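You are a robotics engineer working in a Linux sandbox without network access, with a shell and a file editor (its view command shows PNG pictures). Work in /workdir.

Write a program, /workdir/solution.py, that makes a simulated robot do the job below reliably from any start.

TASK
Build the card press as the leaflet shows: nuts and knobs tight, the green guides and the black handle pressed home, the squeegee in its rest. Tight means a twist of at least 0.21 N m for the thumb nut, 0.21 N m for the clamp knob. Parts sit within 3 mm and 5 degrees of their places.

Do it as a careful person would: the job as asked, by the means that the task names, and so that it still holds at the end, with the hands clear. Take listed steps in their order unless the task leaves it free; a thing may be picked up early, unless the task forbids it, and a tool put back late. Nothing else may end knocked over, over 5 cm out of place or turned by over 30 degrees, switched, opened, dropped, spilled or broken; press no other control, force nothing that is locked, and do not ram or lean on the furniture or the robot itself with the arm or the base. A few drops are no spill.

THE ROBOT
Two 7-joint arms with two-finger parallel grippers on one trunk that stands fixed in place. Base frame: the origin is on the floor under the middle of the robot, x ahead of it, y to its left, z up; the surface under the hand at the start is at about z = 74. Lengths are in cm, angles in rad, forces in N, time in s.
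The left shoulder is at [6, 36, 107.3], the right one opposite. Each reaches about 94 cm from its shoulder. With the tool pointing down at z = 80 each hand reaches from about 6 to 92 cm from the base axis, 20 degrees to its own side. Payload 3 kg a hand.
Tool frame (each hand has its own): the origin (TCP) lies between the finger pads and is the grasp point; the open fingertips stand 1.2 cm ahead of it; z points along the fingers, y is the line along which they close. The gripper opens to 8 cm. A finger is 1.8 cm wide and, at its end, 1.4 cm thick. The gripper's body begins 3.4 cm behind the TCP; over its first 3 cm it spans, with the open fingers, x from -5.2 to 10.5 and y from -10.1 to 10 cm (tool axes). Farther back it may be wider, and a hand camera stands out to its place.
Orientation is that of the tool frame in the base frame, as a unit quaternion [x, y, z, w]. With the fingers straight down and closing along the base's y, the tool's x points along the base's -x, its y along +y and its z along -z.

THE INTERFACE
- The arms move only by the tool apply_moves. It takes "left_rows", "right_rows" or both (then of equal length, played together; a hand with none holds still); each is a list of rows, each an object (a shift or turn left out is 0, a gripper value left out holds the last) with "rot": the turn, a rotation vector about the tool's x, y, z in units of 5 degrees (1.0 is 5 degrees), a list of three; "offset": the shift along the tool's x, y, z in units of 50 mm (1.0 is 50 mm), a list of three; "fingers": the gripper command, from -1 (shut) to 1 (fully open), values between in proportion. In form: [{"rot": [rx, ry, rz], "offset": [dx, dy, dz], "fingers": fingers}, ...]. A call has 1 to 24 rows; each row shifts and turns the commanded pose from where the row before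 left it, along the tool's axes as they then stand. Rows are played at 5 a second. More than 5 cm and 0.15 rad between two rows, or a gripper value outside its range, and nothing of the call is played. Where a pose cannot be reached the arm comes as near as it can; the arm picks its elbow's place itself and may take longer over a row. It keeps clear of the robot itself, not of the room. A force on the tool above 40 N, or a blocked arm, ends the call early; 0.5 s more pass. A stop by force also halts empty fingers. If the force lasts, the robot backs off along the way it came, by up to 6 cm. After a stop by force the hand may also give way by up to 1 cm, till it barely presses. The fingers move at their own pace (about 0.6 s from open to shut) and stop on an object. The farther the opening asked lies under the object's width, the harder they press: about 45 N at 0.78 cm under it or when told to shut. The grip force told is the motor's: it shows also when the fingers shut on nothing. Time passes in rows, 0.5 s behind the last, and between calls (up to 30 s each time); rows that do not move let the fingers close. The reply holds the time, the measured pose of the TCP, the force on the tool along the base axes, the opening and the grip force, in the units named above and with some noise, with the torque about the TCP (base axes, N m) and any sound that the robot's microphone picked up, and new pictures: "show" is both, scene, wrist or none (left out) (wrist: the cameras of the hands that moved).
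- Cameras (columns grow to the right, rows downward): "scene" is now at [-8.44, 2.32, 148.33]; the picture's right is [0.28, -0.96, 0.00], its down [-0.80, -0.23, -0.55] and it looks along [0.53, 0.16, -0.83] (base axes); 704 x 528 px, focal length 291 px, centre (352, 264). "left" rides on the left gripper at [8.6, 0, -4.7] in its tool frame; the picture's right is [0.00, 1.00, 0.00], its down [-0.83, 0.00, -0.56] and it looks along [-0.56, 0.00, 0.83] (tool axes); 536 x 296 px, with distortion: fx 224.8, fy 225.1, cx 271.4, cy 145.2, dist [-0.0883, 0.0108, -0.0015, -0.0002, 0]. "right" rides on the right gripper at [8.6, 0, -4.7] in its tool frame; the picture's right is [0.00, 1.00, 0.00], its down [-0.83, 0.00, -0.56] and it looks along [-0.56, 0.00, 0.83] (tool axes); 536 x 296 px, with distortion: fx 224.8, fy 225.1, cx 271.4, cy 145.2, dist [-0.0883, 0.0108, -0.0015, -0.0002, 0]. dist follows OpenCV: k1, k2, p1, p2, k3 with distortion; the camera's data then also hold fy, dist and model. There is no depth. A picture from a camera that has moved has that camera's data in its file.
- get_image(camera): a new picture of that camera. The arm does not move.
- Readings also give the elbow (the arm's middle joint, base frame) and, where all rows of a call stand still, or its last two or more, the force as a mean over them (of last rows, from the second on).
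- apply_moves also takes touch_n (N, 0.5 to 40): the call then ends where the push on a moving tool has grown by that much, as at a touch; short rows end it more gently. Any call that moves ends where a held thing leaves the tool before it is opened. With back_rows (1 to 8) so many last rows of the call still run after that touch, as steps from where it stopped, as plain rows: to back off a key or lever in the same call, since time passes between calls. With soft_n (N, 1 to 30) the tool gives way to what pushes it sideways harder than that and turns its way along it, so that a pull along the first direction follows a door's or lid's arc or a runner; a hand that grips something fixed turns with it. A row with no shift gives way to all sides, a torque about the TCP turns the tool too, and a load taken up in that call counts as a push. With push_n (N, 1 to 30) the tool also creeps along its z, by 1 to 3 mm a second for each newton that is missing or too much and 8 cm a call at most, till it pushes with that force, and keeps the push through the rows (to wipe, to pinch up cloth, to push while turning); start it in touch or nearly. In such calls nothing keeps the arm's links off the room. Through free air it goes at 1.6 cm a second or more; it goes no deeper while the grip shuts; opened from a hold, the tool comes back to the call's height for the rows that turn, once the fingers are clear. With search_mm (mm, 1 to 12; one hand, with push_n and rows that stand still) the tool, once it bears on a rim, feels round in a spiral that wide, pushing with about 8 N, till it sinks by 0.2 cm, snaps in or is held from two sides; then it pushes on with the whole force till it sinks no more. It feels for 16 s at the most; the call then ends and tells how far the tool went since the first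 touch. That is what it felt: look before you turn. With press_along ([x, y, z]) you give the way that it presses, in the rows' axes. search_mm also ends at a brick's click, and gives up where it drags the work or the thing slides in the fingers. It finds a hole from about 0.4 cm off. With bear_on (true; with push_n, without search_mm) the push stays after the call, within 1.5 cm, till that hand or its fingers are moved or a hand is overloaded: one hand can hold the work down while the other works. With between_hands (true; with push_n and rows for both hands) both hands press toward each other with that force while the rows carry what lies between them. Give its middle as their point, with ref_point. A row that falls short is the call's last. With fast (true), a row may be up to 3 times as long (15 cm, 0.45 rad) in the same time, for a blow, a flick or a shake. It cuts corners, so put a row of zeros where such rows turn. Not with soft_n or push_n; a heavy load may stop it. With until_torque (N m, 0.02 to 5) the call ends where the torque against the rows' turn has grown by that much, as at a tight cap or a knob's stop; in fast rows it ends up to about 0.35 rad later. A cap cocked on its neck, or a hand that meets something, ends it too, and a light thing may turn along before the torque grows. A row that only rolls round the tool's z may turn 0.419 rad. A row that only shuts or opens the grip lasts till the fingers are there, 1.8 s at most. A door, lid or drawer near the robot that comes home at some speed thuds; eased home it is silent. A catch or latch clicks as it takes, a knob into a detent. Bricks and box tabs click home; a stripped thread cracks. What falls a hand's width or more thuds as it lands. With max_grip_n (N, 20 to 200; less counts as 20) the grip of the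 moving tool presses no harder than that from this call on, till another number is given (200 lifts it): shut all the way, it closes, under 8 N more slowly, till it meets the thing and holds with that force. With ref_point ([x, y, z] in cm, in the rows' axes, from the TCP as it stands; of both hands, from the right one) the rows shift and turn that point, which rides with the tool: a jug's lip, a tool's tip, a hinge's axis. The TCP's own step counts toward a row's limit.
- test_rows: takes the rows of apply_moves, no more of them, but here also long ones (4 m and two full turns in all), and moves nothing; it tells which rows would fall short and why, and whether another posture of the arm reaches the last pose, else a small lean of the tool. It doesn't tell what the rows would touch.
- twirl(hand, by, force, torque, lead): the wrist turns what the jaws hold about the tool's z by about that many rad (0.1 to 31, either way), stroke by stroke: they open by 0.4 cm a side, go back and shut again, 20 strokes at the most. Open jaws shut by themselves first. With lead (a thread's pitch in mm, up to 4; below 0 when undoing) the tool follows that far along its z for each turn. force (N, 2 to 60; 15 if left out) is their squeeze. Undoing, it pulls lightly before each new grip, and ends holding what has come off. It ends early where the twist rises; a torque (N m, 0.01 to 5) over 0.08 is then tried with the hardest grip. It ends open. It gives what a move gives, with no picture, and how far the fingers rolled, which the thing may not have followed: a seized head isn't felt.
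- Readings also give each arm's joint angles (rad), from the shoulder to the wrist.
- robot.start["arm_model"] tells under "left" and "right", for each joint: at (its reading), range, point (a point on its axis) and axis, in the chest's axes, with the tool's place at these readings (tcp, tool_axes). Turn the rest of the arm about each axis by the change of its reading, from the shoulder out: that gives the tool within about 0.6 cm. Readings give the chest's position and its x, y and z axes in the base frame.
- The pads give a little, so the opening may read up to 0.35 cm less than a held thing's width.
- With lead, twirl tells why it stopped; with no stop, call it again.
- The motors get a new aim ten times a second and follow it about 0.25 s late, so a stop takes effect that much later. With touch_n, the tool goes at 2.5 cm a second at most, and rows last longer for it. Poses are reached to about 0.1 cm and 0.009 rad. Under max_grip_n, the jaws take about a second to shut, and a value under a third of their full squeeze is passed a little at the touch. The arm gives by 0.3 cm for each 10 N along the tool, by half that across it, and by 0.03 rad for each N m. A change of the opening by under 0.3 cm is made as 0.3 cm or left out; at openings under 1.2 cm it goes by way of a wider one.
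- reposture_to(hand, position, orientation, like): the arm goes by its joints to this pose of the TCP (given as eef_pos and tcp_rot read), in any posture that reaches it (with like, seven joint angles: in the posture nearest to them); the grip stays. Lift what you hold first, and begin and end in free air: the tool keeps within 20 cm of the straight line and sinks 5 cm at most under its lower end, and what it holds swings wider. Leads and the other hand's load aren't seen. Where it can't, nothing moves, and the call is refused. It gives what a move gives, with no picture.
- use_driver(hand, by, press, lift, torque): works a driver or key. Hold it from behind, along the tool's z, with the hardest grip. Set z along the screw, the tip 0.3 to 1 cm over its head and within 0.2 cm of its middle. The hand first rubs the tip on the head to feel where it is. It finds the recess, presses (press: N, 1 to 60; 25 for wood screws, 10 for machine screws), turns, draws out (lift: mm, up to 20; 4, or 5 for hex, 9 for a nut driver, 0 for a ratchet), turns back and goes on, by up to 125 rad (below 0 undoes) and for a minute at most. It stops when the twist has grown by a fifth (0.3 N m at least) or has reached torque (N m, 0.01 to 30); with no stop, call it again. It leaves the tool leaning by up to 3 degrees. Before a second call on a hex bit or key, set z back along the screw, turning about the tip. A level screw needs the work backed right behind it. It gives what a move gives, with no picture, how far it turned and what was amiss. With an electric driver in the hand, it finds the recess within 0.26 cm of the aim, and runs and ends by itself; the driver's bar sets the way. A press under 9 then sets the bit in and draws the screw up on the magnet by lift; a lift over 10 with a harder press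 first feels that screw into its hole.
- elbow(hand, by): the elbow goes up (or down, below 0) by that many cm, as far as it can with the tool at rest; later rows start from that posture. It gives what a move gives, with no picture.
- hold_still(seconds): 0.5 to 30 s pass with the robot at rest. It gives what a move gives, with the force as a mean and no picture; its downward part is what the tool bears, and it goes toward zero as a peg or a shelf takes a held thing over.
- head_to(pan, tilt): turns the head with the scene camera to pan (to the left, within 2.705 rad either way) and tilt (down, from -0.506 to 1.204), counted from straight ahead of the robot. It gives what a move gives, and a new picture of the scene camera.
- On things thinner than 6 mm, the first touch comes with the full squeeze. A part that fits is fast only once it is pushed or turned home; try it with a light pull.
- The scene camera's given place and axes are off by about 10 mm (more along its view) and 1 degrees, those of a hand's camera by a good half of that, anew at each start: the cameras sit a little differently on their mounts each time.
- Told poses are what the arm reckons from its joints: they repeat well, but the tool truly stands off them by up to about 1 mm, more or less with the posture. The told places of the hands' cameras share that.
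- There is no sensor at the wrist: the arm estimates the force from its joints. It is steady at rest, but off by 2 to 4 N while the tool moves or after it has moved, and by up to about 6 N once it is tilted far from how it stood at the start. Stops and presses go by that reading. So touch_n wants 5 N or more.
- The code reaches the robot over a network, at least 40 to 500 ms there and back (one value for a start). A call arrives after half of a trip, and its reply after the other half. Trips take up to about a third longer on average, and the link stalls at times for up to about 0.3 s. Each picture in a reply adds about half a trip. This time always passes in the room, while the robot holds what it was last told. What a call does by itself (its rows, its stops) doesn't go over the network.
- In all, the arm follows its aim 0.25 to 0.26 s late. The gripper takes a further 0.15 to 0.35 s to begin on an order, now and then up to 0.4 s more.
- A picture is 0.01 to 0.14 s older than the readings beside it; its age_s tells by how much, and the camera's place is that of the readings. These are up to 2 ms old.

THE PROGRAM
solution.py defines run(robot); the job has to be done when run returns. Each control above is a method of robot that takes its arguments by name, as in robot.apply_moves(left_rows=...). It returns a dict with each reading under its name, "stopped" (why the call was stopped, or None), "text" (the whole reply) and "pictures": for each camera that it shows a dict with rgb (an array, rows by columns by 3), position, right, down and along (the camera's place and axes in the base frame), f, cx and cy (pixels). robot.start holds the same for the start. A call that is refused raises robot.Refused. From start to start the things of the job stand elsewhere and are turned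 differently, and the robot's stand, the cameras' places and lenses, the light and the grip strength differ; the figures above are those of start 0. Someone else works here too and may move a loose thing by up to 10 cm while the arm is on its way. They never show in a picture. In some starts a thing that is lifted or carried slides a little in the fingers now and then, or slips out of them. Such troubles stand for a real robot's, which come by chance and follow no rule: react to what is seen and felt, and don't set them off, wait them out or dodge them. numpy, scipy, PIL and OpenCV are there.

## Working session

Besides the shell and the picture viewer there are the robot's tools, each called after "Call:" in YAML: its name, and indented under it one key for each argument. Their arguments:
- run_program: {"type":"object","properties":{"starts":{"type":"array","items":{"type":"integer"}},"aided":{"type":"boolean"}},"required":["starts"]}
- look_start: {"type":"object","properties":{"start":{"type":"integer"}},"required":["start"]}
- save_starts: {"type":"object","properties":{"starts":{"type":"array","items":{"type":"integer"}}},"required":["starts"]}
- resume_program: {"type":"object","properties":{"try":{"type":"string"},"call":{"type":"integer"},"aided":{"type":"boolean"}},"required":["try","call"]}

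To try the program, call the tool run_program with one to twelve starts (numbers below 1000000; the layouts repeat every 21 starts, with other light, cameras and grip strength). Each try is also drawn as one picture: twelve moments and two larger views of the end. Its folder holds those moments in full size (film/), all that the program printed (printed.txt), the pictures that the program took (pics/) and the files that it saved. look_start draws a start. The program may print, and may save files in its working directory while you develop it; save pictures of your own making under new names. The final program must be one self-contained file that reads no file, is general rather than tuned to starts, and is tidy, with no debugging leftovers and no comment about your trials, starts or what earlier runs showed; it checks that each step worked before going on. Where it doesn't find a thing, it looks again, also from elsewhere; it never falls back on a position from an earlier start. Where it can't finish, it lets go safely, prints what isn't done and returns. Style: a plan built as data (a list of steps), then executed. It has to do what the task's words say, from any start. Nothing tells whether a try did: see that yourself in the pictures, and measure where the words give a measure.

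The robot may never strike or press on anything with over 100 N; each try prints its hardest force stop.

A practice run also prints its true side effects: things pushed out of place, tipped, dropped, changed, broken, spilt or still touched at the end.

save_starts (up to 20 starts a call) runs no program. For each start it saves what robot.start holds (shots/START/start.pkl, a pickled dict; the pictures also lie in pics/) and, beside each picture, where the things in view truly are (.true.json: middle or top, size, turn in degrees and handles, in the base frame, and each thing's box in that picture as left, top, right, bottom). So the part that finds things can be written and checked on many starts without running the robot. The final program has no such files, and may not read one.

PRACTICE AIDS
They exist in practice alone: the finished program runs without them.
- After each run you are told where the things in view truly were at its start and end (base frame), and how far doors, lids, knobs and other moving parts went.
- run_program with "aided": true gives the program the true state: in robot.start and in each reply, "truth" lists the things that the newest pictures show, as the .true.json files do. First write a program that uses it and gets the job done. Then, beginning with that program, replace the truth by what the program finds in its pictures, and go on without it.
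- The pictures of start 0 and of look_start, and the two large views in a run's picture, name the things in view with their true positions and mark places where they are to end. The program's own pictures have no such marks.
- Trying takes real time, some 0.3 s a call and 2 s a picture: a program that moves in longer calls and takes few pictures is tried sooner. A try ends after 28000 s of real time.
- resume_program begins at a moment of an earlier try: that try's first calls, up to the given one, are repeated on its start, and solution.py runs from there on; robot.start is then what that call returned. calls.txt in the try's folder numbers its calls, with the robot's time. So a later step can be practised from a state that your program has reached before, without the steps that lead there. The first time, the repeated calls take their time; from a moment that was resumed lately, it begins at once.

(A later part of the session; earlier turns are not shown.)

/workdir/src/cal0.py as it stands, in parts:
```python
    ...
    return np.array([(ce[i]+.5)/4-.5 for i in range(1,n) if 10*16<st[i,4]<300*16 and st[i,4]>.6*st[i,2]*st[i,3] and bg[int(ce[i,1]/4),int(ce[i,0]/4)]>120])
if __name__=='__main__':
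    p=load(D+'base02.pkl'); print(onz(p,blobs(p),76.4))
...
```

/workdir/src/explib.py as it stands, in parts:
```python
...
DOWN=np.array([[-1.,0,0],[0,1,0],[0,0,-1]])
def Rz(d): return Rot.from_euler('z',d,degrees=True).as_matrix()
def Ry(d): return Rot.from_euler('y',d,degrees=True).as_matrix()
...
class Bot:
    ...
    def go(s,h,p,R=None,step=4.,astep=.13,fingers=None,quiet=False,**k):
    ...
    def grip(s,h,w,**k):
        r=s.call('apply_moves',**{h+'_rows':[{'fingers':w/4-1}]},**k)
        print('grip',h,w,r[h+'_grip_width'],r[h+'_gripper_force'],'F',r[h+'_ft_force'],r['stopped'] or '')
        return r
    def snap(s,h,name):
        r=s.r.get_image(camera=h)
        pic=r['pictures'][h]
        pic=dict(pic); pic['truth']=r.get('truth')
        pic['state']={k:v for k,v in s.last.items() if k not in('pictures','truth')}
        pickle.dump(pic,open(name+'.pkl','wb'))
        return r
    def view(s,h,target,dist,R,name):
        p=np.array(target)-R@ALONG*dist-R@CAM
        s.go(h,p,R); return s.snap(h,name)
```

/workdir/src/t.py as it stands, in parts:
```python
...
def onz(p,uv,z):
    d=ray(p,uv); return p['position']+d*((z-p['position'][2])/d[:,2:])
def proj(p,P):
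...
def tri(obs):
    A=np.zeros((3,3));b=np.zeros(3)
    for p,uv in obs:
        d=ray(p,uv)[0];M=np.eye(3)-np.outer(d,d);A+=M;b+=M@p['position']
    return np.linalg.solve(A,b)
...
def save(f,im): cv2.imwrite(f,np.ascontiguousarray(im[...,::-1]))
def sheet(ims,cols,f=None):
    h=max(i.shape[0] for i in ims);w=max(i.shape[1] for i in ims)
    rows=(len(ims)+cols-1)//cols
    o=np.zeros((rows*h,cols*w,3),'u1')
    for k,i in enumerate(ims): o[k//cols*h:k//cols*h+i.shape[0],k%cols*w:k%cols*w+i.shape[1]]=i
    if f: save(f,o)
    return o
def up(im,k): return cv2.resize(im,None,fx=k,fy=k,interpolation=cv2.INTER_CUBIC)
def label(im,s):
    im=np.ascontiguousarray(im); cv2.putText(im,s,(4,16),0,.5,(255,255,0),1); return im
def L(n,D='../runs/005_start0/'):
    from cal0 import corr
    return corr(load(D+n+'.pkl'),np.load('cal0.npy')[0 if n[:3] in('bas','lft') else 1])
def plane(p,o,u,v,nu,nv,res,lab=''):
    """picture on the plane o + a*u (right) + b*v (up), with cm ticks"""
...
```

View /workdir/v/a.png

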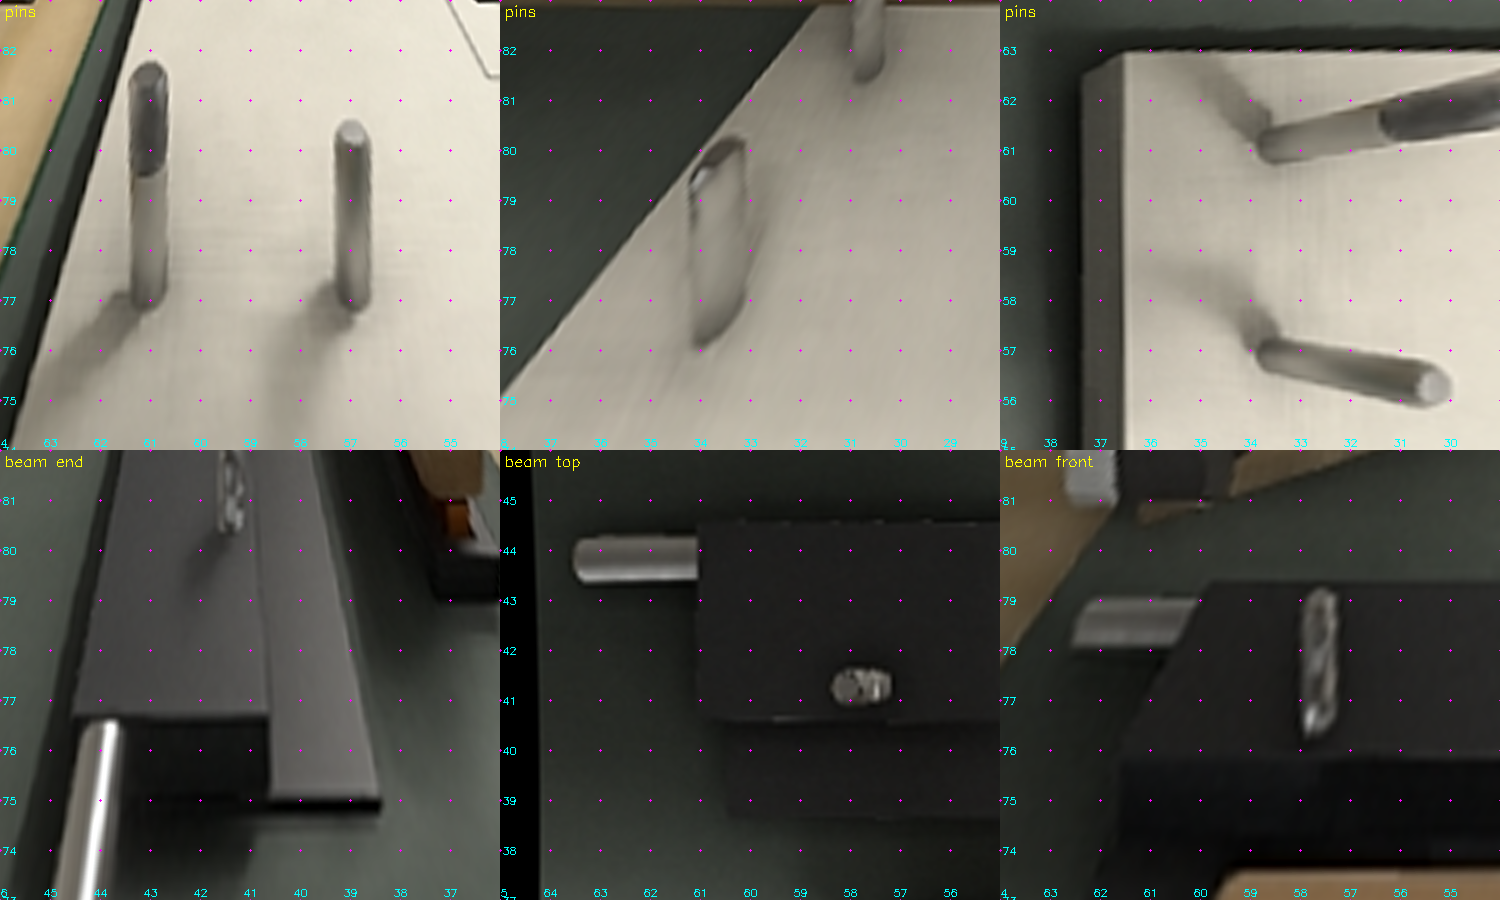

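```bash
cd /workdir/src; cat > a_geom.py <<'EOF'
"""Build the card press as its leaflet shows.

Lengths are in cm, angles in degrees unless said otherwise, and a pose is a 4 x 4 matrix.
Every part is a model of convex solids whose edges are fitted to the hand cameras' pictures.
"""
import itertools
from dataclasses import dataclass, field

import cv2
import numpy as np
from scipy import ndimage
from scipy.spatial.transform import Rotation

X, Y, Z = np.eye(3)
HANDS = ("left", "right")


class Setback(Exception):
    """A step did not work this time."""


# ---------------------------------------------------------------- geometry

def unit(v):
    v = np.asarray(v, float)
    return v / (np.linalg.norm(v, axis=-1, keepdims=True) + 1e-12)


def length(v):
    return np.linalg.norm(v, axis=-1)


def turn(vector):
    """The rotation matrix of a rotation vector."""
    return Rotation.from_rotvec(vector, degrees=True).as_matrix()


def turn_vector(rot):
    return Rotation.from_matrix(rot[..., :3, :3]).as_rotvec(degrees=True)


def angle(a, b):
    return np.degrees(np.arccos(np.clip((unit(a) * unit(b)).sum(-1), -1, 1)))


def swing(a, b):
    """The least rotation that takes direction a to direction b."""
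    axis = np.cross(unit(a), unit(b))
    if length(axis) < 1e-9:
        axis = np.cross(a, [0.3, 0.5, 0.8])
    return turn(unit(axis) * angle(a, b))


def heading(v):
    return np.degrees(np.arctan2(v[..., 1], v[..., 0]))


def wrap(degrees):
    return (degrees + 180) % 360 - 180


def pose(at=(0, 0, 0), rot=np.eye(3)):
    matrix = np.eye(4)
    matrix[:3, :3], matrix[:3, 3] = rot[:3, :3], at
    return matrix


def inverse(matrix):
    return np.linalg.inv(matrix)


def carry(matrix, points):
    return np.asarray(points, float) @ matrix[:3, :3].T + matrix[:3, 3]


def shifted(matrix, by):
    return pose(matrix[:3, 3] + by, matrix)


def nudged(matrix, step):
    """The pose shifted and turned along its own axes; step holds cm, then degrees."""
    return matrix @ pose(step[:3], turn(step[3:]))


def difference(a, b):
    """The step that nudges pose a to pose b."""
    between = inverse(a) @ b
    return np.r_[between[:3, 3], turn_vector(between)]


class Solid:
    """A convex body through a stack of rings, each with the same number of corners."""

    def __init__(self, rings):
        self.rings = rings = np.array(rings, float)
        self.corners = rings.reshape(-1, 3)
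        self.centre = self.corners.mean(0)
        self.radius = length(self.corners - self.centre).max()
        onward = np.roll(rings, -1, 1)
        sides = unit(np.cross(onward[1:] - rings[:-1], rings[1:] - onward[:-1]))
        self.sides = sides * np.sign((sides * (rings[1:] - self.centre)).sum(-1))[..., None]
        ends = rings[[0, -1]]
        caps = unit(np.cross(ends[:, 1] - ends[:, 0], ends[:, 2] - ends[:, 0]))
        self.caps = caps * np.sign((caps * (ends[:, 0] - self.centre)).sum(-1))[:, None]
        self.normals = np.vstack([self.sides.reshape(-1, 3), self.caps])
        self.offsets = (self.normals * np.vstack([rings[1:].reshape(-1, 3), ends[:, 0]])).sum(1)

    def moved(self, matrix):
        return Solid(carry(matrix, self.rings))

    def gap(self, points):
        """How far the points lie outside at least; below zero inside."""
        return (points @ self.normals.T - self.offsets).max(-1)

    def hides(self, points, eye, grow=-0.02):
        """Which of the points the body hides from the eye."""
        start = points @ self.normals.T - self.offsets - grow
        rate = (eye - points) @ self.normals.T
        rate = np.where(abs(rate) < 1e-9, 1e-9, rate)
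        share = -start / rate
        enter = np.where(rate < 0, share, 0).max(1, initial=0)
        leave = np.where(rate > 0, share, 1).min(1, initial=1)
        return enter < leave

    def edges(self):
        """For every edge: its two ends and the normals of its two faces."""
        rings, count = self.rings, self.rings.shape[1]
        faces = np.concatenate([np.tile(self.caps[0], (1, count, 1)), self.sides,
                                np.tile(self.caps[1], (1, count, 1))])
        around = np.stack([rings, np.roll(rings, -1, 1), faces[:-1], faces[1:]], 2)
        along = np.stack([rings[:-1], rings[1:], self.sides, np.roll(self.sides, 1, 1)], 2)
        return np.vstack([around.reshape(-1, 4, 3), along.reshape(-1, 4, 3)])

    def skin(self, spacing):
        """Points spread over the surface."""
        def between(a, b):
            return np.linspace(a, b, 2 + int(length(a - b).max() / spacing))
        rings = np.concatenate(between(self.rings, np.roll(self.rings, -1, 1))[:-1], 1)
        stack = [rings[0] * 0 + rings[0].mean(0), *rings, rings[-1] * 0 + rings[-1].mean(0)]
        points = np.vstack([self.corners] + [between(a, b).reshape(-1, 3)
                                             for a, b in zip(stack, stack[1:])])
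        return points[np.unique(np.round(points / spacing * 1.3), axis=0, return_index=True)[1]]


def oblong(xs, ys, z):
    return [[xs[0], ys[0], z], [xs[1], ys[0], z], [xs[1], ys[1], z], [xs[0], ys[1], z]]


def box(xs, ys, zs):
    return Solid([oblong(xs, ys, z) for z in zs])


def circle(radius, z, sides=24):
    around = np.arange(sides) * 2 * np.pi / sides
    return np.stack([radius * np.cos(around), radius * np.sin(around), np.full(sides, z)], 1)


def lathed(profile, at=(0, 0, 0), axis=Z, sides=24):
    """A round body from (height, radius) pairs."""
    return Solid(carry(pose(at, swing(Z, axis)), [circle(r, z, sides) for z, r in profile]))


def outline(points, normal=Z):
    """A closed line on a face, in the form of edges."""
    points = np.asarray(points, float)
    normals = np.tile(normal, (len(points), 1))
    return np.stack([points, np.roll(points, -1, 0), normals, normals], 1)


def rim(at, radius, normal=Z):
    return outline(circle(radius, 0, 16) + at, normal)


class Shape:
    """Solids and the lines on their faces, with points along all edges."""

    def __init__(self, solids, marks=(), spacing=0.27):
        self.solids = solids
        self.corners = np.vstack([solid.corners for solid in solids])
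        self.radius = length(self.corners).max()
        groups = [solid.edges() for solid in solids] + list(marks)
        edges = np.vstack(groups)
        owner = np.repeat(np.arange(len(groups)), [len(group) for group in groups])
        span = edges[:, 1] - edges[:, 0]
        counts = 1 + (length(span) / spacing).astype(int)
        index = np.repeat(np.arange(len(edges)), counts)
        share = np.concatenate([(np.arange(n) + 0.5) / n for n in counts])
        points = edges[index, 0] + span[index] * share[:, None]
        free = np.ones(len(points), bool)
        for number, solid in enumerate(solids):
            free &= (solid.gap(points) > 0.01) | (owner[index] == number)
        free |= owner[index] >= len(solids)
        index = index[free]
        self.points, self.tangents = points[free], unit(span[index])
        self.faces = edges[index, 2:]
        self.weights = length(span[index]) / counts[index] / spacing
        self.marked = owner[index] >= len(solids)
        self.sharp = self.marked | (angle(self.faces[:, 0], self.faces[:, 1]) > 60)

    def seen_from(self, eye):
        """The edge points that show from the eye, and which of them lie on a contour."""
        facing = (self.faces * unit(eye - self.points)[:, None]).sum(-1)
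        contour = (facing[:, 0] > 0) != (facing[:, 1] > 0)
        index = np.flatnonzero(contour | self.sharp & (facing.min(1) > 0.12))
        for solid in self.solids:
            index = index[~solid.hides(self.points[index], eye)]
        return index, contour[index]
EOF
cat > c_view.py <<'EOF'


# ---------------------------------------------------------------- pictures

def camera_pose(picture):
    axes = np.stack([picture[name] for name in ("right", "down", "along")], 1)
    return pose(picture["position"], Rotation.from_matrix(axes).as_matrix())


class View:
    """A picture with the pose of its camera, and the solids of the hand that took it."""

    def __init__(self, picture, correction=np.eye(4), hand_solids=()):
        self.told = camera_pose(picture)
        self.pose = self.told @ correction
        self.hand_solids = list(hand_solids)
        self.focal = np.array([picture["f"], picture.get("fy", picture["f"])])
        self.middle = np.array([picture["cx"], picture["cy"]])
        self.dist = np.array(picture.get("dist", np.zeros(5)), float)
        self.rgb = cv2.GaussianBlur(np.asarray(picture["rgb"], np.float32), (0, 0), 0.6)
        self.size = np.array(self.rgb.shape[1::-1])

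    @property
    def eye(self):
        return self.pose[:3, 3]

    def project(self, points):
        local = (points - self.eye) @ self.pose[:3, :3]
        flat = np.clip(local[..., :2] / np.maximum(local[..., 2:], 0.05), -3, 3)
        x, y = flat[..., 0], flat[..., 1]
        k1, k2, p1, p2 = self.dist[:4]
        square = x * x + y * y
        gain = 1 + k1 * square + k2 * square ** 2
        bent = np.stack([x * gain + 2 * p1 * x * y + p2 * (square + 2 * x * x),
                         y * gain + 2 * p2 * x * y + p1 * (square + 2 * y * y)], -1)
        return bent * self.focal + self.middle

    def rays(self, pixels):
        flat = (np.reshape(pixels, (-1, 1, 2)) - self.middle) / self.focal
        flat = cv2.undistortPoints(flat, np.eye(3), self.dist)[:, 0]
        return unit(np.c_[flat, np.ones(len(flat))] @ self.pose[:3, :3].T)

    def at_height(self, pixels, z):
        rays = self.rays(pixels)
        return self.eye + rays * (z - self.eye[2]) / np.minimum(rays[:, 2:], -0.01)

    def shows(self, points, others=()):
        """Which points are in the picture and hidden neither by the hand nor by other solids."""
        pixels = self.project(points)
        shown = ((pixels > 2) & (pixels < self.size - 3)).all(1)
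        if shown.any():
            middle = points[shown].mean(0)
            spread, sight = length(points[shown] - middle).max(), self.eye - middle
            for solid in [*self.hand_solids, *others]:
                along = np.clip((solid.centre - middle) @ sight / (sight @ sight), 0, 1)
                if length(middle + along * sight - solid.centre) < solid.radius + spread:
                    shown[shown] = ~solid.hides(points[shown], self.eye)
        return shown

    def sample(self, pixels, image=None):
        pixels = pixels.astype(np.float32)
        return cv2.remap(self.rgb if image is None else image, pixels[..., 0], pixels[..., 1],
                         cv2.INTER_CUBIC, borderMode=cv2.BORDER_REPLICATE)


class Trace:
    """The edge points of a shape in one view, each matched to the nearest clear edge there."""

    def __init__(self, view, shape, at, reach, others=()):
        self.view = view
        index, contour = shape.seen_from(carry(inverse(at), view.eye))
        shown = view.shows(carry(at, shape.points[index]), others)
        self.share = shape.weights[index[shown]].sum() / (shape.weights[index].sum() + 1e-9)
        self.index, self.contour = index[shown], contour[shown]
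        self.points = shape.points[self.index]
        pixels = view.project(carry(at, self.points))
        run = view.project(carry(at, self.points + 0.01 * shape.tangents[self.index])) - pixels
        self.normals = unit(run)[:, ::-1] * [1, -1]
        self.extent = shape.weights[self.index] * np.minimum(length(run) / 0.12, 1)
        self.targets, self.weights, self.support = pixels, self.extent, self.extent
        if len(pixels):
            self.match(pixels, unit(run), reach)

    def match(self, pixels, tangents, reach):
        steps = np.arange(-reach - 1, reach + 1.01, 0.5)
        line = pixels[:, None] + steps[:, None] * self.normals[:, None]
        before, after = (self.view.sample(line + side * tangents[:, None]) for side in (-0.6, 0.6))
        colours = (before + after) / 2
        across = length(colours[:, 2:] - colours[:, :-2])
        along = length(after - before)[:, 1:-1] / 1.2
        steps = steps[1:-1]
        contrast = across / (3 + 0.05 * colours[:, 1:-1].mean(-1))
        clear = contrast ** 2 / (1 + contrast ** 2) * (across / (np.hypot(across, along) + 1e-6)) ** 6
        peaks = np.zeros(across.shape, bool)
        peaks[:, 1:-1] = (across[:, 1:-1] >= across[:, :-2]) & (across[:, 1:-1] > across[:, 2:])
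        merit = peaks * clear * contrast ** 0.3 * np.exp(-(steps / reach) ** 2)
        rows, best = np.arange(len(pixels)), np.clip(merit.argmax(1), 1, len(steps) - 2)
        low, top, high = (across[rows, best + k] for k in (-1, 0, 1))
        found = steps[best] + np.clip(0.25 * (high - low) / (2 * top - low - high + 1e-6), -0.3, 0.3)
        self.targets = pixels + found[:, None] * self.normals
        self.weights = self.extent * (peaks * clear)[rows, best]
        self.support = self.weights * np.exp(-(found / 1.1) ** 2)

    def misses(self, at):
        """How many pixels each point lies off its edge, with the shape at this pose."""
        return ((self.view.project(carry(at, self.points)) - self.targets) * self.normals).sum(1)


def robust_step(misses, weights, scale, pull, spread):
    """The step that best cancels misses(step); a prior of that spread draws it toward pull."""
    count = len(pull)
    now = misses(np.zeros(count))
    slope = np.stack([(misses(0.01 * axis) - now) / 0.01 for axis in np.eye(count)], 1)
    prior, step = 1 / np.square(spread), np.zeros(count)
    for width in (2 * scale, scale, scale):
        weighted = slope.T * weights / (1 + ((now + slope @ step) / width) ** 2) ** 2
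        step = np.linalg.solve(weighted @ slope + np.diag(prior), prior * pull - weighted @ now)
    return step


def fit(shape, start, views, reaches=(5, 4, 3, 2, 1.5), spread=(2, 20), others=()):
    """The pose near the start at which the shape's edges meet those in the views."""
    at, spread = start, np.repeat(spread, 6 // len(spread))
    for reach in reaches:
        traces = [Trace(view, shape, at, reach, others) for view in views]

        def misses(step):
            moved = nudged(at, step)
            return np.concatenate([trace.misses(moved) for trace in traces])
        weights = np.concatenate([trace.weights for trace in traces])
        at = nudged(at, robust_step(misses, weights, 0.6 * reach, difference(at, start), spread))
    return at


def edge_score(shape, at, views, others=()):
    """The share of the shape's visible edges that the views bear out."""
    traces = [Trace(view, shape, at, 1.5, others) for view in views]
    if max((trace.share for trace in traces), default=0) < 0.1:
        return 0.0
    return sum(t.support.sum() for t in traces) / (sum(t.extent.sum() for t in traces) + 1)
EOF
cat > meas.py <<'EOF'
exec(open('a_geom.py').read());exec(open('c_view.py').read())
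from t import L,sheet,up,label,load,save
import glob,os
np.set_printoptions(precision=3,suppress=True,linewidth=200)
def overlay(view,shape,at,k=None,pad=12,size=320,others=(),lab=''):
    t=Trace(view,shape,at,1.5,others)
    px=view.project(carry(at,shape.corners))
    lo=np.clip(px.min(0)-pad,0,view.size-10).astype(int);hi=np.clip(px.max(0)+pad,lo+8,view.size).astype(int)
    k=k or size/max(hi-lo)
    im=up(np.clip(255*(view.rgb[lo[1]:hi[1],lo[0]:hi[0]]/255)**.7,0,255).astype('u1'),k)
    for p,s in zip(view.project(carry(at,t.points)),t.support/(t.extent+1e-9)):
        q=((p-lo+.5)*k-.5)*16
        cv2.circle(im,(int(q[0]),int(q[1])),12,(0,255,255) if s>.5 else (255,0,255),-1,cv2.LINE_AA,4)
    return label(im,lab)
def measure(make,par,at,names,free=[1]*6,out=None,size=320):
    views=[View(L(n)) if isinstance(n,str) else n for n in names]; keys=list(par); x=np.array([par[k] for k in keys],float)+.00123
    mk=lambda x: make(**dict(zip(keys,x)))
    for reach in (5,4,3,3,2,2,1.5,1.5,1.5):
        sh=mk(x); tr=[Trace(v,sh,at,reach) for v in views]
        def misses(s):
            e=1e-3; s2=mk(x+s[6:]*e) if s[6:].any() else sh
            pts=sh.points+(s2.points-sh.points)/e if len(s2.points)==len(sh.points) else sh.points
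            for t in tr: t.points=pts[t.index]
            return np.concatenate([t.misses(nudged(at,s[:6])) for t in tr])
        s=robust_step(misses,np.concatenate([t.weights for t in tr]),.6*reach,np.zeros(6+len(x)),np.r_[np.array(free)*[1,1,1,10,10,10]+1e-6,np.full(len(x),.01 if reach>3 else .1)])
        at=nudged(at,s[:6]);x=x+s[6:]
    print(make.__name__,dict(zip(keys,x.round(3).tolist())),at[:3,3],turn_vector(at),'tilt',angle(at[:3,2],Z).round(1),'score',round(edge_score(mk(x),at,views),2))
    if out is not None: out+=[overlay(v,mk(x),at,size=size) for v in views[:3]]
if __name__=='__main__':
    o=[]
    P=lambda *a:[f'part{i:02d}' for i in a]
    def nut(r,h,hr): return Shape([lathed([(-h/2,r),(h/2,r)])],[rim([0,0,h/2],hr)])
    measure(nut,dict(r=1.4,h=1.5,hr=.4),pose([50.8,3.7,75.6]),P(0,1,2,4),out=o)
    def knob(r,h,hr): return Shape([lathed([(-h/2,r),(h/2,r)],sides=7)],[rim([0,0,h/2],hr)])
    measure(knob,dict(r=1.4,h=1.8,hr=.33),pose([48.6,-8.7,75.8],turn(Z*-62)),P(6,7,8),out=o)
    def block(l,w,h,n,d,hx,hr): return Shape([box((-l,l),(-w,w),(-h,h-d)),box((-l,-n),(-w,w),(h-d,h)),box((n,l),(-w,w),(h-d,h))],[rim([s*hx,0,h],hr) for s in(-1,1)])
    measure(block,dict(l=3.2,w=1.2,h=1,n=.55,d=1.1,hx=2,hr=.43),pose([51.5,-3,75.9]),P(3,4,7),out=o)
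    def plate(l,w,h,hx,hy,hr): return Shape([box((-l,l),(-w,w),(-h,h))],[rim([s*hx,hy,h],hr) for s in(-1,1)])
    measure(plate,dict(l=3.2,w=1.2,h=.45,hx=2,hy=0,hr=.43),pose([57.7,-19.7,75.3],turn(Z*77)),P(12,13,14),out=o)
    measure(plate,dict(l=8,w=2,h=.45,hx=5.5,hy=0,hr=.38),pose([61,-6,75.3],turn(Z*90)),P(9,10,11)+['base02'],out=o)
    def guide(fr,ft,hr,h1,h2,tr,sr,s1,s2,er): return Shape([lathed([(0,fr),(ft,fr)]),lathed([(ft,hr),(h1,hr),(h2,tr)]),lathed([(-s2,er),(-s1,sr),(0,sr)])])
    gp=dict(fr=1.3,ft=.35,hr=.63,h1=1.4,h2=2,tr=.45,sr=.4,s1=1.1,s2=1.3,er=.3)
    measure(guide,gp,pose([31.4,-22.4,75.3],swing(Z,[-.65,-.65,-.41])),P(18,19,20),out=o)
    measure(guide,gp,pose([29.6,-14.6,75],swing(Z,[.72,.2,.67])),P(21,22,23),out=o)
    def handle(r0,h0,r1,h1,r2,h2,r3): return Shape([lathed([(0,r0),(h0,r0)]),lathed([(h0,r1),(h1,r2),(h2-.15,r2),(h2,r3)])])
    from t import tri
    c=tri([(L(n),[535-170-u/1.7,295-58-v/1.7]) for n,u,v in [('part15',1142-969,737-612),('part16',1463-1292,737-612),('part17',1788-1615,755-612)]]);print(c)
    measure(handle,dict(r0=.85,h0=1.6,r1=1,h1=1.9,r2=1.2,h2=c[2]-74,r3=1.05),pose([c[0],c[1],74]),P(15,16,17,18),[1,1,0,0,0,0],out=o)
    sheet(o,6,'../v/a.png')
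EOF
time python3 meas.py
```

```text
nut {'r': 1.379, 'h': 1.559, 'hr': 0.409} [50.823  3.739 75.613] [ 0.076 -0.368 -0.111] tilt 0.4 score 0.68
knob {'r': 1.41, 'h': 1.836, 'hr': 0.311} [48.593 -8.652 75.791] [  0.38    0.914 -48.846] tilt 1.0 score 0.69
block {'l': 3.184, 'w': 1.202, 'h': 0.945, 'n': 0.552, 'd': 1.148, 'hx': 2.097, 'hr': 0.451} [51.512 -2.98  75.916] [ 0.519 -0.317 -0.164] tilt 0.6 score 0.52
plate {'l': 3.183, 'w': 1.199, 'h': 0.408, 'hx': 2.088, 'hy': -0.004, 'hr': 0.452} [ 57.71  -19.677  75.359] [ 0.247 -0.675 76.942] tilt 0.7 score 0.8
plate {'l': 7.975, 'w': 2.003, 'h': 0.435, 'hx': 5.493, 'hy': -0.004, 'hr': 0.358} [61.007 -5.946 75.332] [-0.463 -0.488 89.984] tilt 0.6 score 0.83
guide {'fr': 1.268, 'ft': 0.387, 'hr': 0.679, 'h1': 1.628, 'h2': 2.19, 'tr': 0.493, 'sr': 0.389, 's1': 1.063, 's2': 1.084, 'er': 0.22} [ 31.63  -22.273  75.329] [ 82.404 -78.993  -4.304] tilt 114.1 score 0.67
guide {'fr': 1.286, 'ft': 0.391, 'hr': 0.694, 'h1': 1.68, 'h2': 2.184, 'tr': 0.488, 'sr': 0.357, 's1': 0.991, 's2': 1.098, 'er': 0.216} [ 29.404 -14.628  74.966] [-11.885  46.283   5.165] tilt 47.8 score 0.66
[ 39.57  -26.683  76.545]
handle {'r0': 0.871, 'h0': 1.436, 'r1': 1.129, 'h1': 1.55, 'r2': 1.22, 'h2': 2.569, 'r3': 1.06} [ 39.579 -26.675  74.   ] [-0. -0.  0.] tilt 0.0 score 0.81
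real	0m1.701s
user	0m1.771s
sys	0m0.099s
```

View /workdir/v/a.png

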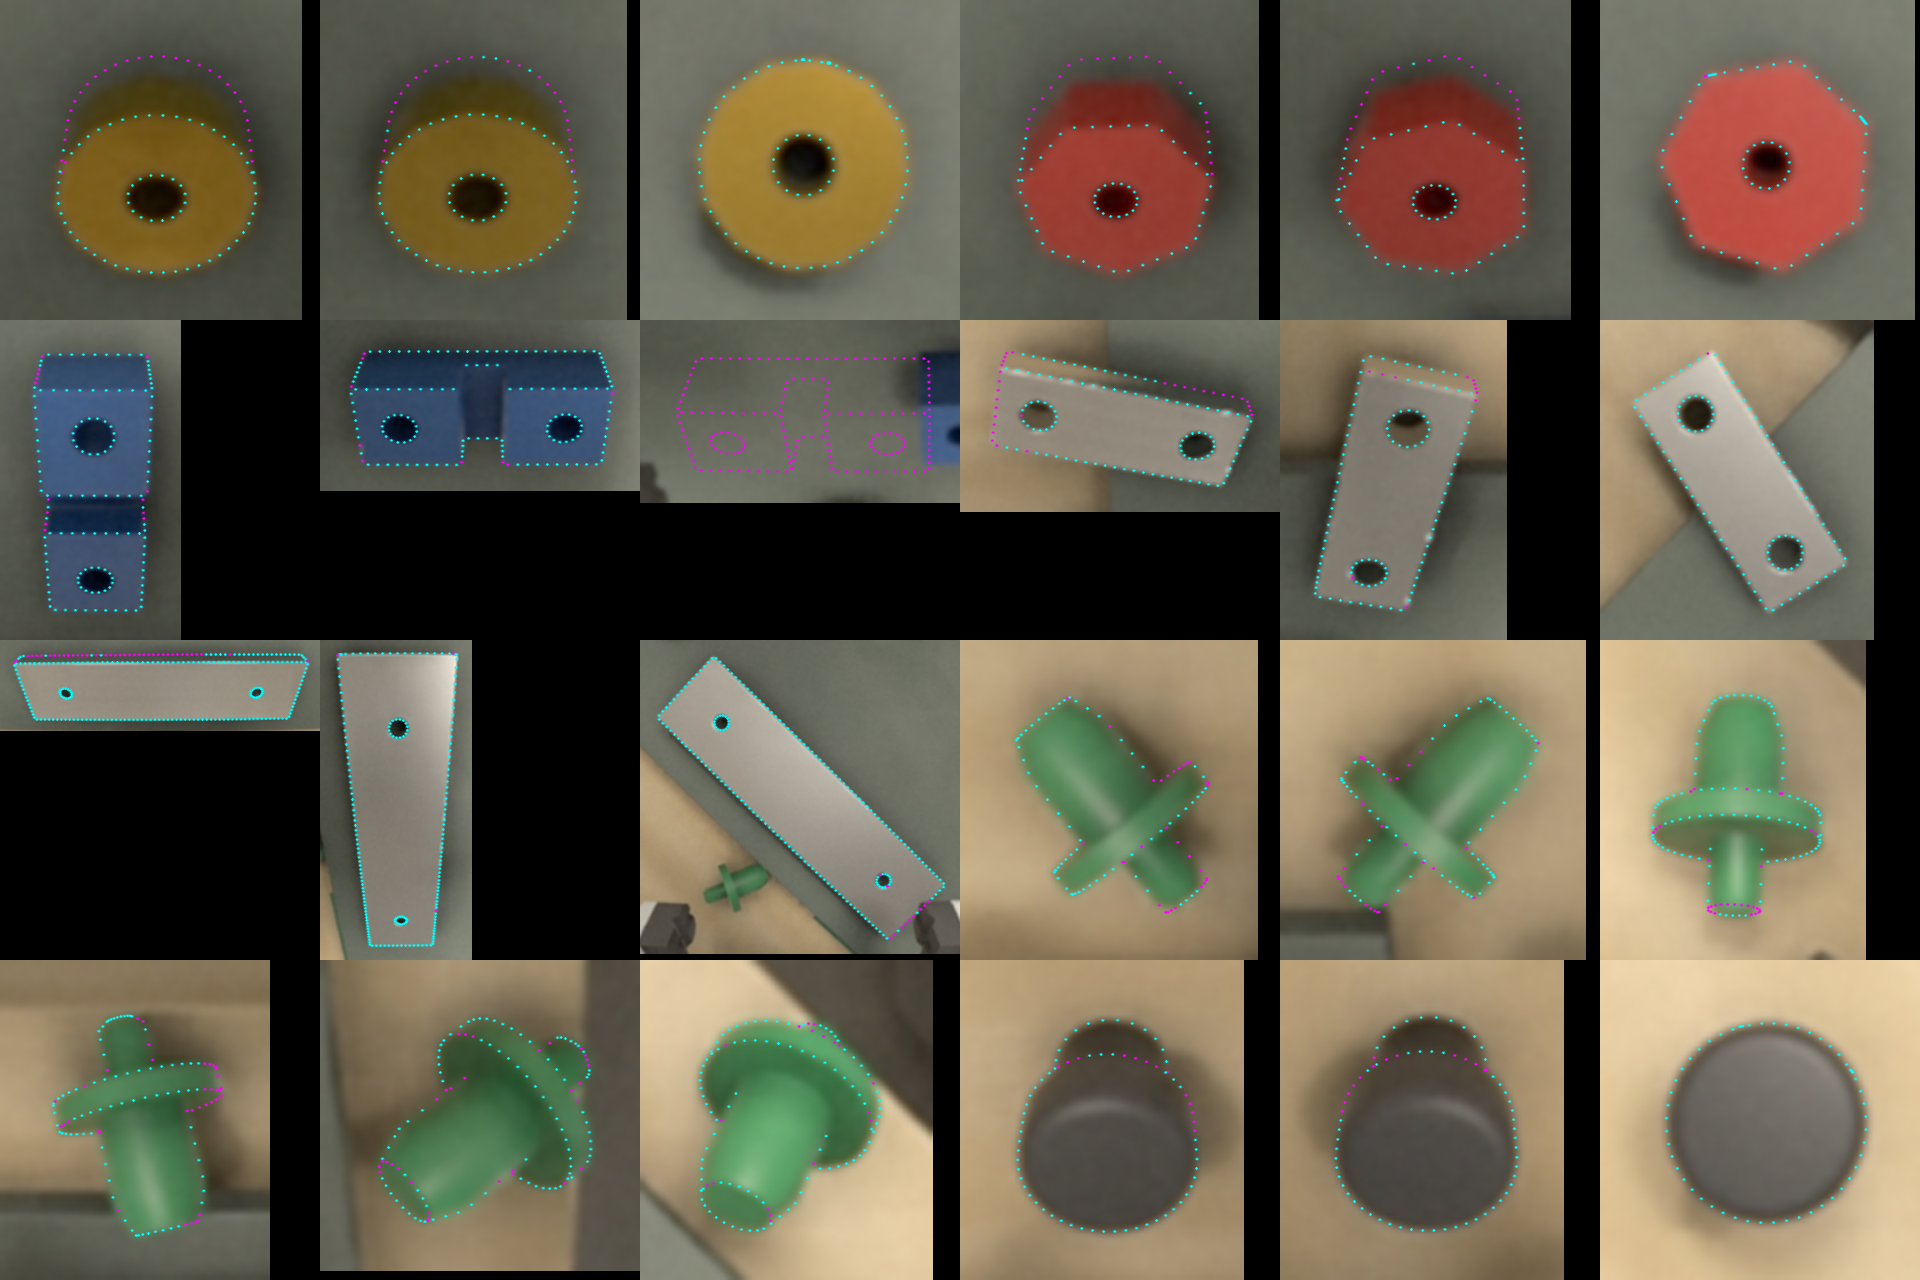

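```bash
cd /workdir/src; cat > meas2.py <<'EOF'
from meas import *
o=[]
B=lambda *a:[f'base{i:02d}' for i in a]
Lf=lambda *a:[f'lft{i:02d}' for i in a]
P=lambda *a:[f'part{i:02d}' for i in a]
def base(l,w,h,ax,ay,bx,by,hr,px,sx,py,pr,ph,sh,r0,r1,rw,rh,i0,i1,iw):
    s=[box((-l,l),(-w,w),(-h,0)),box((r0,r1),(-rw,rw),(0,rh))]
    for k in(-1,1): s+=[lathed([(0,pr),(ph-.15,pr),(ph,.28)],[px,k*py,0]),lathed([(0,pr),(sh-.15,pr),(sh,.28)],[sx,k*py,0])]
    return Shape(s,[rim([x,k*y,0],hr) for x,y in((ax,ay),(bx,by)) for k in(-1,1)]+[outline(oblong((i0,i1),(-iw,iw),rh))])
measure(base,dict(l=15,w=13.5,h=2,ax=-5,ay=9.8,bx=-9.2,by=5.5,hr=.42,px=8.9,sx=13.1,py=10.5,pr=.4,ph=3.2,sh=4.5,r0=-13.8,r1=-12,rw=5.7,rh=1.2,i0=-13.35,i1=-12.5,iw=5.2),pose([48,23,76.88]),B(9,10,11,0,1,2,3,4,5,6,7,8),out=o,size=630)
def beam(l,x0,x1,x2,h,lh,ax,az,ar,al,sx,sy,sr,sh):
    s=[box((x1,x2),(-l,l),(0,h)),box((x0,x1),(-l,l),(0,lh))]
    for k in(-1,1): s+=[lathed([(0,ar),(al,ar)],[ax,k*l,az],k*Y),lathed([(h,sr),(sh-.1,sr),(sh,.22)],[sx,k*sy,0])]
    return Shape(s)
measure(beam,dict(l=9,x0=-3.1,x1=-.9,x2=3.1,h=1.9,lh=.25,ax=2.35,az=1.3,ar=.45,al=2.7,sx=-.15,sy=5.5,sr=.3,sh=4.4),pose([41.5,52,74.88]),Lf(2,3,5,0,1,4,6),[0,1,0,0,0,0],out=o,size=630)
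def screen(l,w,il,iw,h,px,pr,ph):
    s=[box((-l,l),(iw,w),(0,h)),box((-l,l),(-w,-iw),(0,h)),box((il,l),(-iw,iw),(0,h)),box((-l,-il),(-iw,iw),(0,h)),lathed([(h,pr),(ph-.1,pr),(ph,pr-.1)],[px,0,0])]
    return Shape(s)
measure(screen,dict(l=8,w=9,il=6.2,iw=7.2,h=1.8,px=-7.1,pr=.4,ph=2.8),pose([59.8,60.8,74.88],turn(Z*209)),Lf(9,7,3,8,6),[1,1,0,0,0,1],out=o,size=630)
def sq(l,w,z0,z1,hw,hl,hh): return Shape([box((-w,w),(-l,l),(z0,z1)),box((-hw,hw),(-hl,hl),(0,hh))])
measure(sq,dict(l=5,w=.8,z0=1.9,z1=5.7,hw=.9,hl=5.7,hh=1.2),pose([35,52,74.88]),Lf(2,5,0,3,4,6,1),[1,1,0,0,0,0],out=o,size=400)
def rack(w,l,h,s): return Shape([box((-w,w),(-l,l),(0,h))],[rim([0,k*s,h],.45) for k in(-1.5,-.5,.5,1.5)])
measure(rack,dict(w=1.3,l=10.3,h=2,s=5.7),pose([36,-5.3,74.88]),P(24,25,26,21)+B(2),[1,1,0,0,0,0])
from t import ortho
save('../v/b.png',sheet([__import__('t').plane(L(n),[26,y,74.88],-Y,X,45,44,.07) for n,y in [('lft01',75),('base02',45),('fing8',15)]],3))
sheet(o[:9],3,'../v/a.png')
EOF
python3 meas2.py
cd /workdir; cat src/explib.py > solution.py; cat >> solution.py <<'EOF'
def run(robot):
    b=Bot(robot)
    k=0
    for yaw,pit,d,t in [(0,0,25,[45,13,76]),(0,30,25,[45,13,76]),(-90,10,22,[42,13,76]),(-45,0,16,[41,13,76]),(60,10,22,[42,13,76])]:
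        b.view('left',t,d,Rz(yaw)@Ry(pit)@DOWN,f'base{k:02d}');k+=1
    b.go('left',[45,45,105],DOWN)
    k=0
    for yaw,pit,d,t in [(0,0,25,[45,13,76]),(0,30,25,[45,13,76]),(-50,10,22,[42,13,76]),(45,0,16,[41,13,76]),(110,10,22,[42,13,76])]:
        b.view('right',t,d,Rz(yaw)@Ry(pit)@DOWN,f'rbase{k:02d}');k+=1
    b.go('right',[45,-25,95],DOWN)
    k=0
    for yaw,pit,d in [(0,-15,14),(90,0,13),(45,20,13)]:
        b.view('right',[49.1,-34.9,74.9],d,Rz(yaw)@Ry(pit)@DOWN,f'part{k:02d}');k+=1
    b.go('right',[50,-5,105],DOWN)
    b.grip('right',3)
    # left camera looks level along -y
    RL=Rz(-90)@Ry(-56)@DOWN
    k=0
    for yaw in (0,90,180):
        b.view('left',[50,-5,112],30,RL,'tmp')
        b.go('right',[50,-5,105],Rz(yaw)@DOWN)
        b.view('left',[50,-5,112],30,RL,f'lfth{k:02d}');k+=1
        b.view('left',[50,-5,106],22 if yaw==0 else 16 if yaw==90 else 22,RL,f'lfth{k:02d}');k+=1
    b.go('left',[50,30,105],RL)
    b.go('right',[50,-5,105],Rz(90)@DOWN)
    RR=Rz(90)@Ry(-90)@DOWN
    b.go('right',[50,0,105],RR)
    b.view('left',[50,0,105],20,RL,f'lfth{k:02d}');k+=1
    RL=Rz(-90)@Ry(-90)@DOWN@Rz(90)
    b.go('left',[50,12,105],RL)
    b.grip('left',4.5)
    for y in (6,3,1.5,0.5,0,-1):
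        b.go('left',[50,y,105],RL,touch_n=8); b.snap('left',f'lfth{k:02d}');k+=1
    print(b.last['text'])
    b.snap('scene','scene')
    b.go('left',[50,12,105],RL)
EOF
```

```text
base {'l': 15.065, 'w': 13.48, 'h': 1.767, 'ax': -4.91, 'ay': 9.782, 'bx': -9.105, 'by': 5.487, 'hr': 0.443, 'px': 8.994, 'sx': 13.199, 'py': 10.489, 'pr': 0.376, 'ph': 3.159, 'sh': 4.414, 'r0': -13.787, 'r1': -11.982, 'rw': 5.58, 'rh': 1.265, 'i0': -13.284, 'i1': -12.366, 'iw': 5.122} [47.894 23.016 76.901] [0.018 0.067 0.031] tilt 0.1 score 0.63
beam {'l': 9.108, 'x0': -3.074, 'x1': -0.899, 'x2': 3.043, 'h': 2.0, 'lh': 0.392, 'ax': 2.407, 'az': 1.505, 'ar': 0.449, 'al': 2.499, 'sx': -0.185, 'sy': 5.487, 'sr': 0.295, 'sh': 4.376} [41.5   52.014 74.88 ] [ 0. -0. -0.] tilt 0.0 score 0.64
screen {'l': 7.969, 'w': 8.968, 'il': 6.034, 'iw': 7.043, 'h': 1.549, 'px': -7.031, 'pr': 0.392, 'ph': 2.694} [59.794 60.767 74.88 ] [  -0.      -0.    -151.143] tilt 0.0 score 0.82
sq {'l': 4.881, 'w': 0.742, 'z0': 2.24, 'z1': 5.628, 'hw': 0.867, 'hl': 5.575, 'hh': 1.307} [35.005 51.995 74.88 ] [ 0. -0. -0.] tilt 0.0 score 0.65
rack {'w': 1.401, 'l': 10.762, 'h': 1.416, 's': 6.056} [36.01  -5.518 74.88 ] [ 0.  0. -0.] tilt 0.0 score 0.62
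```

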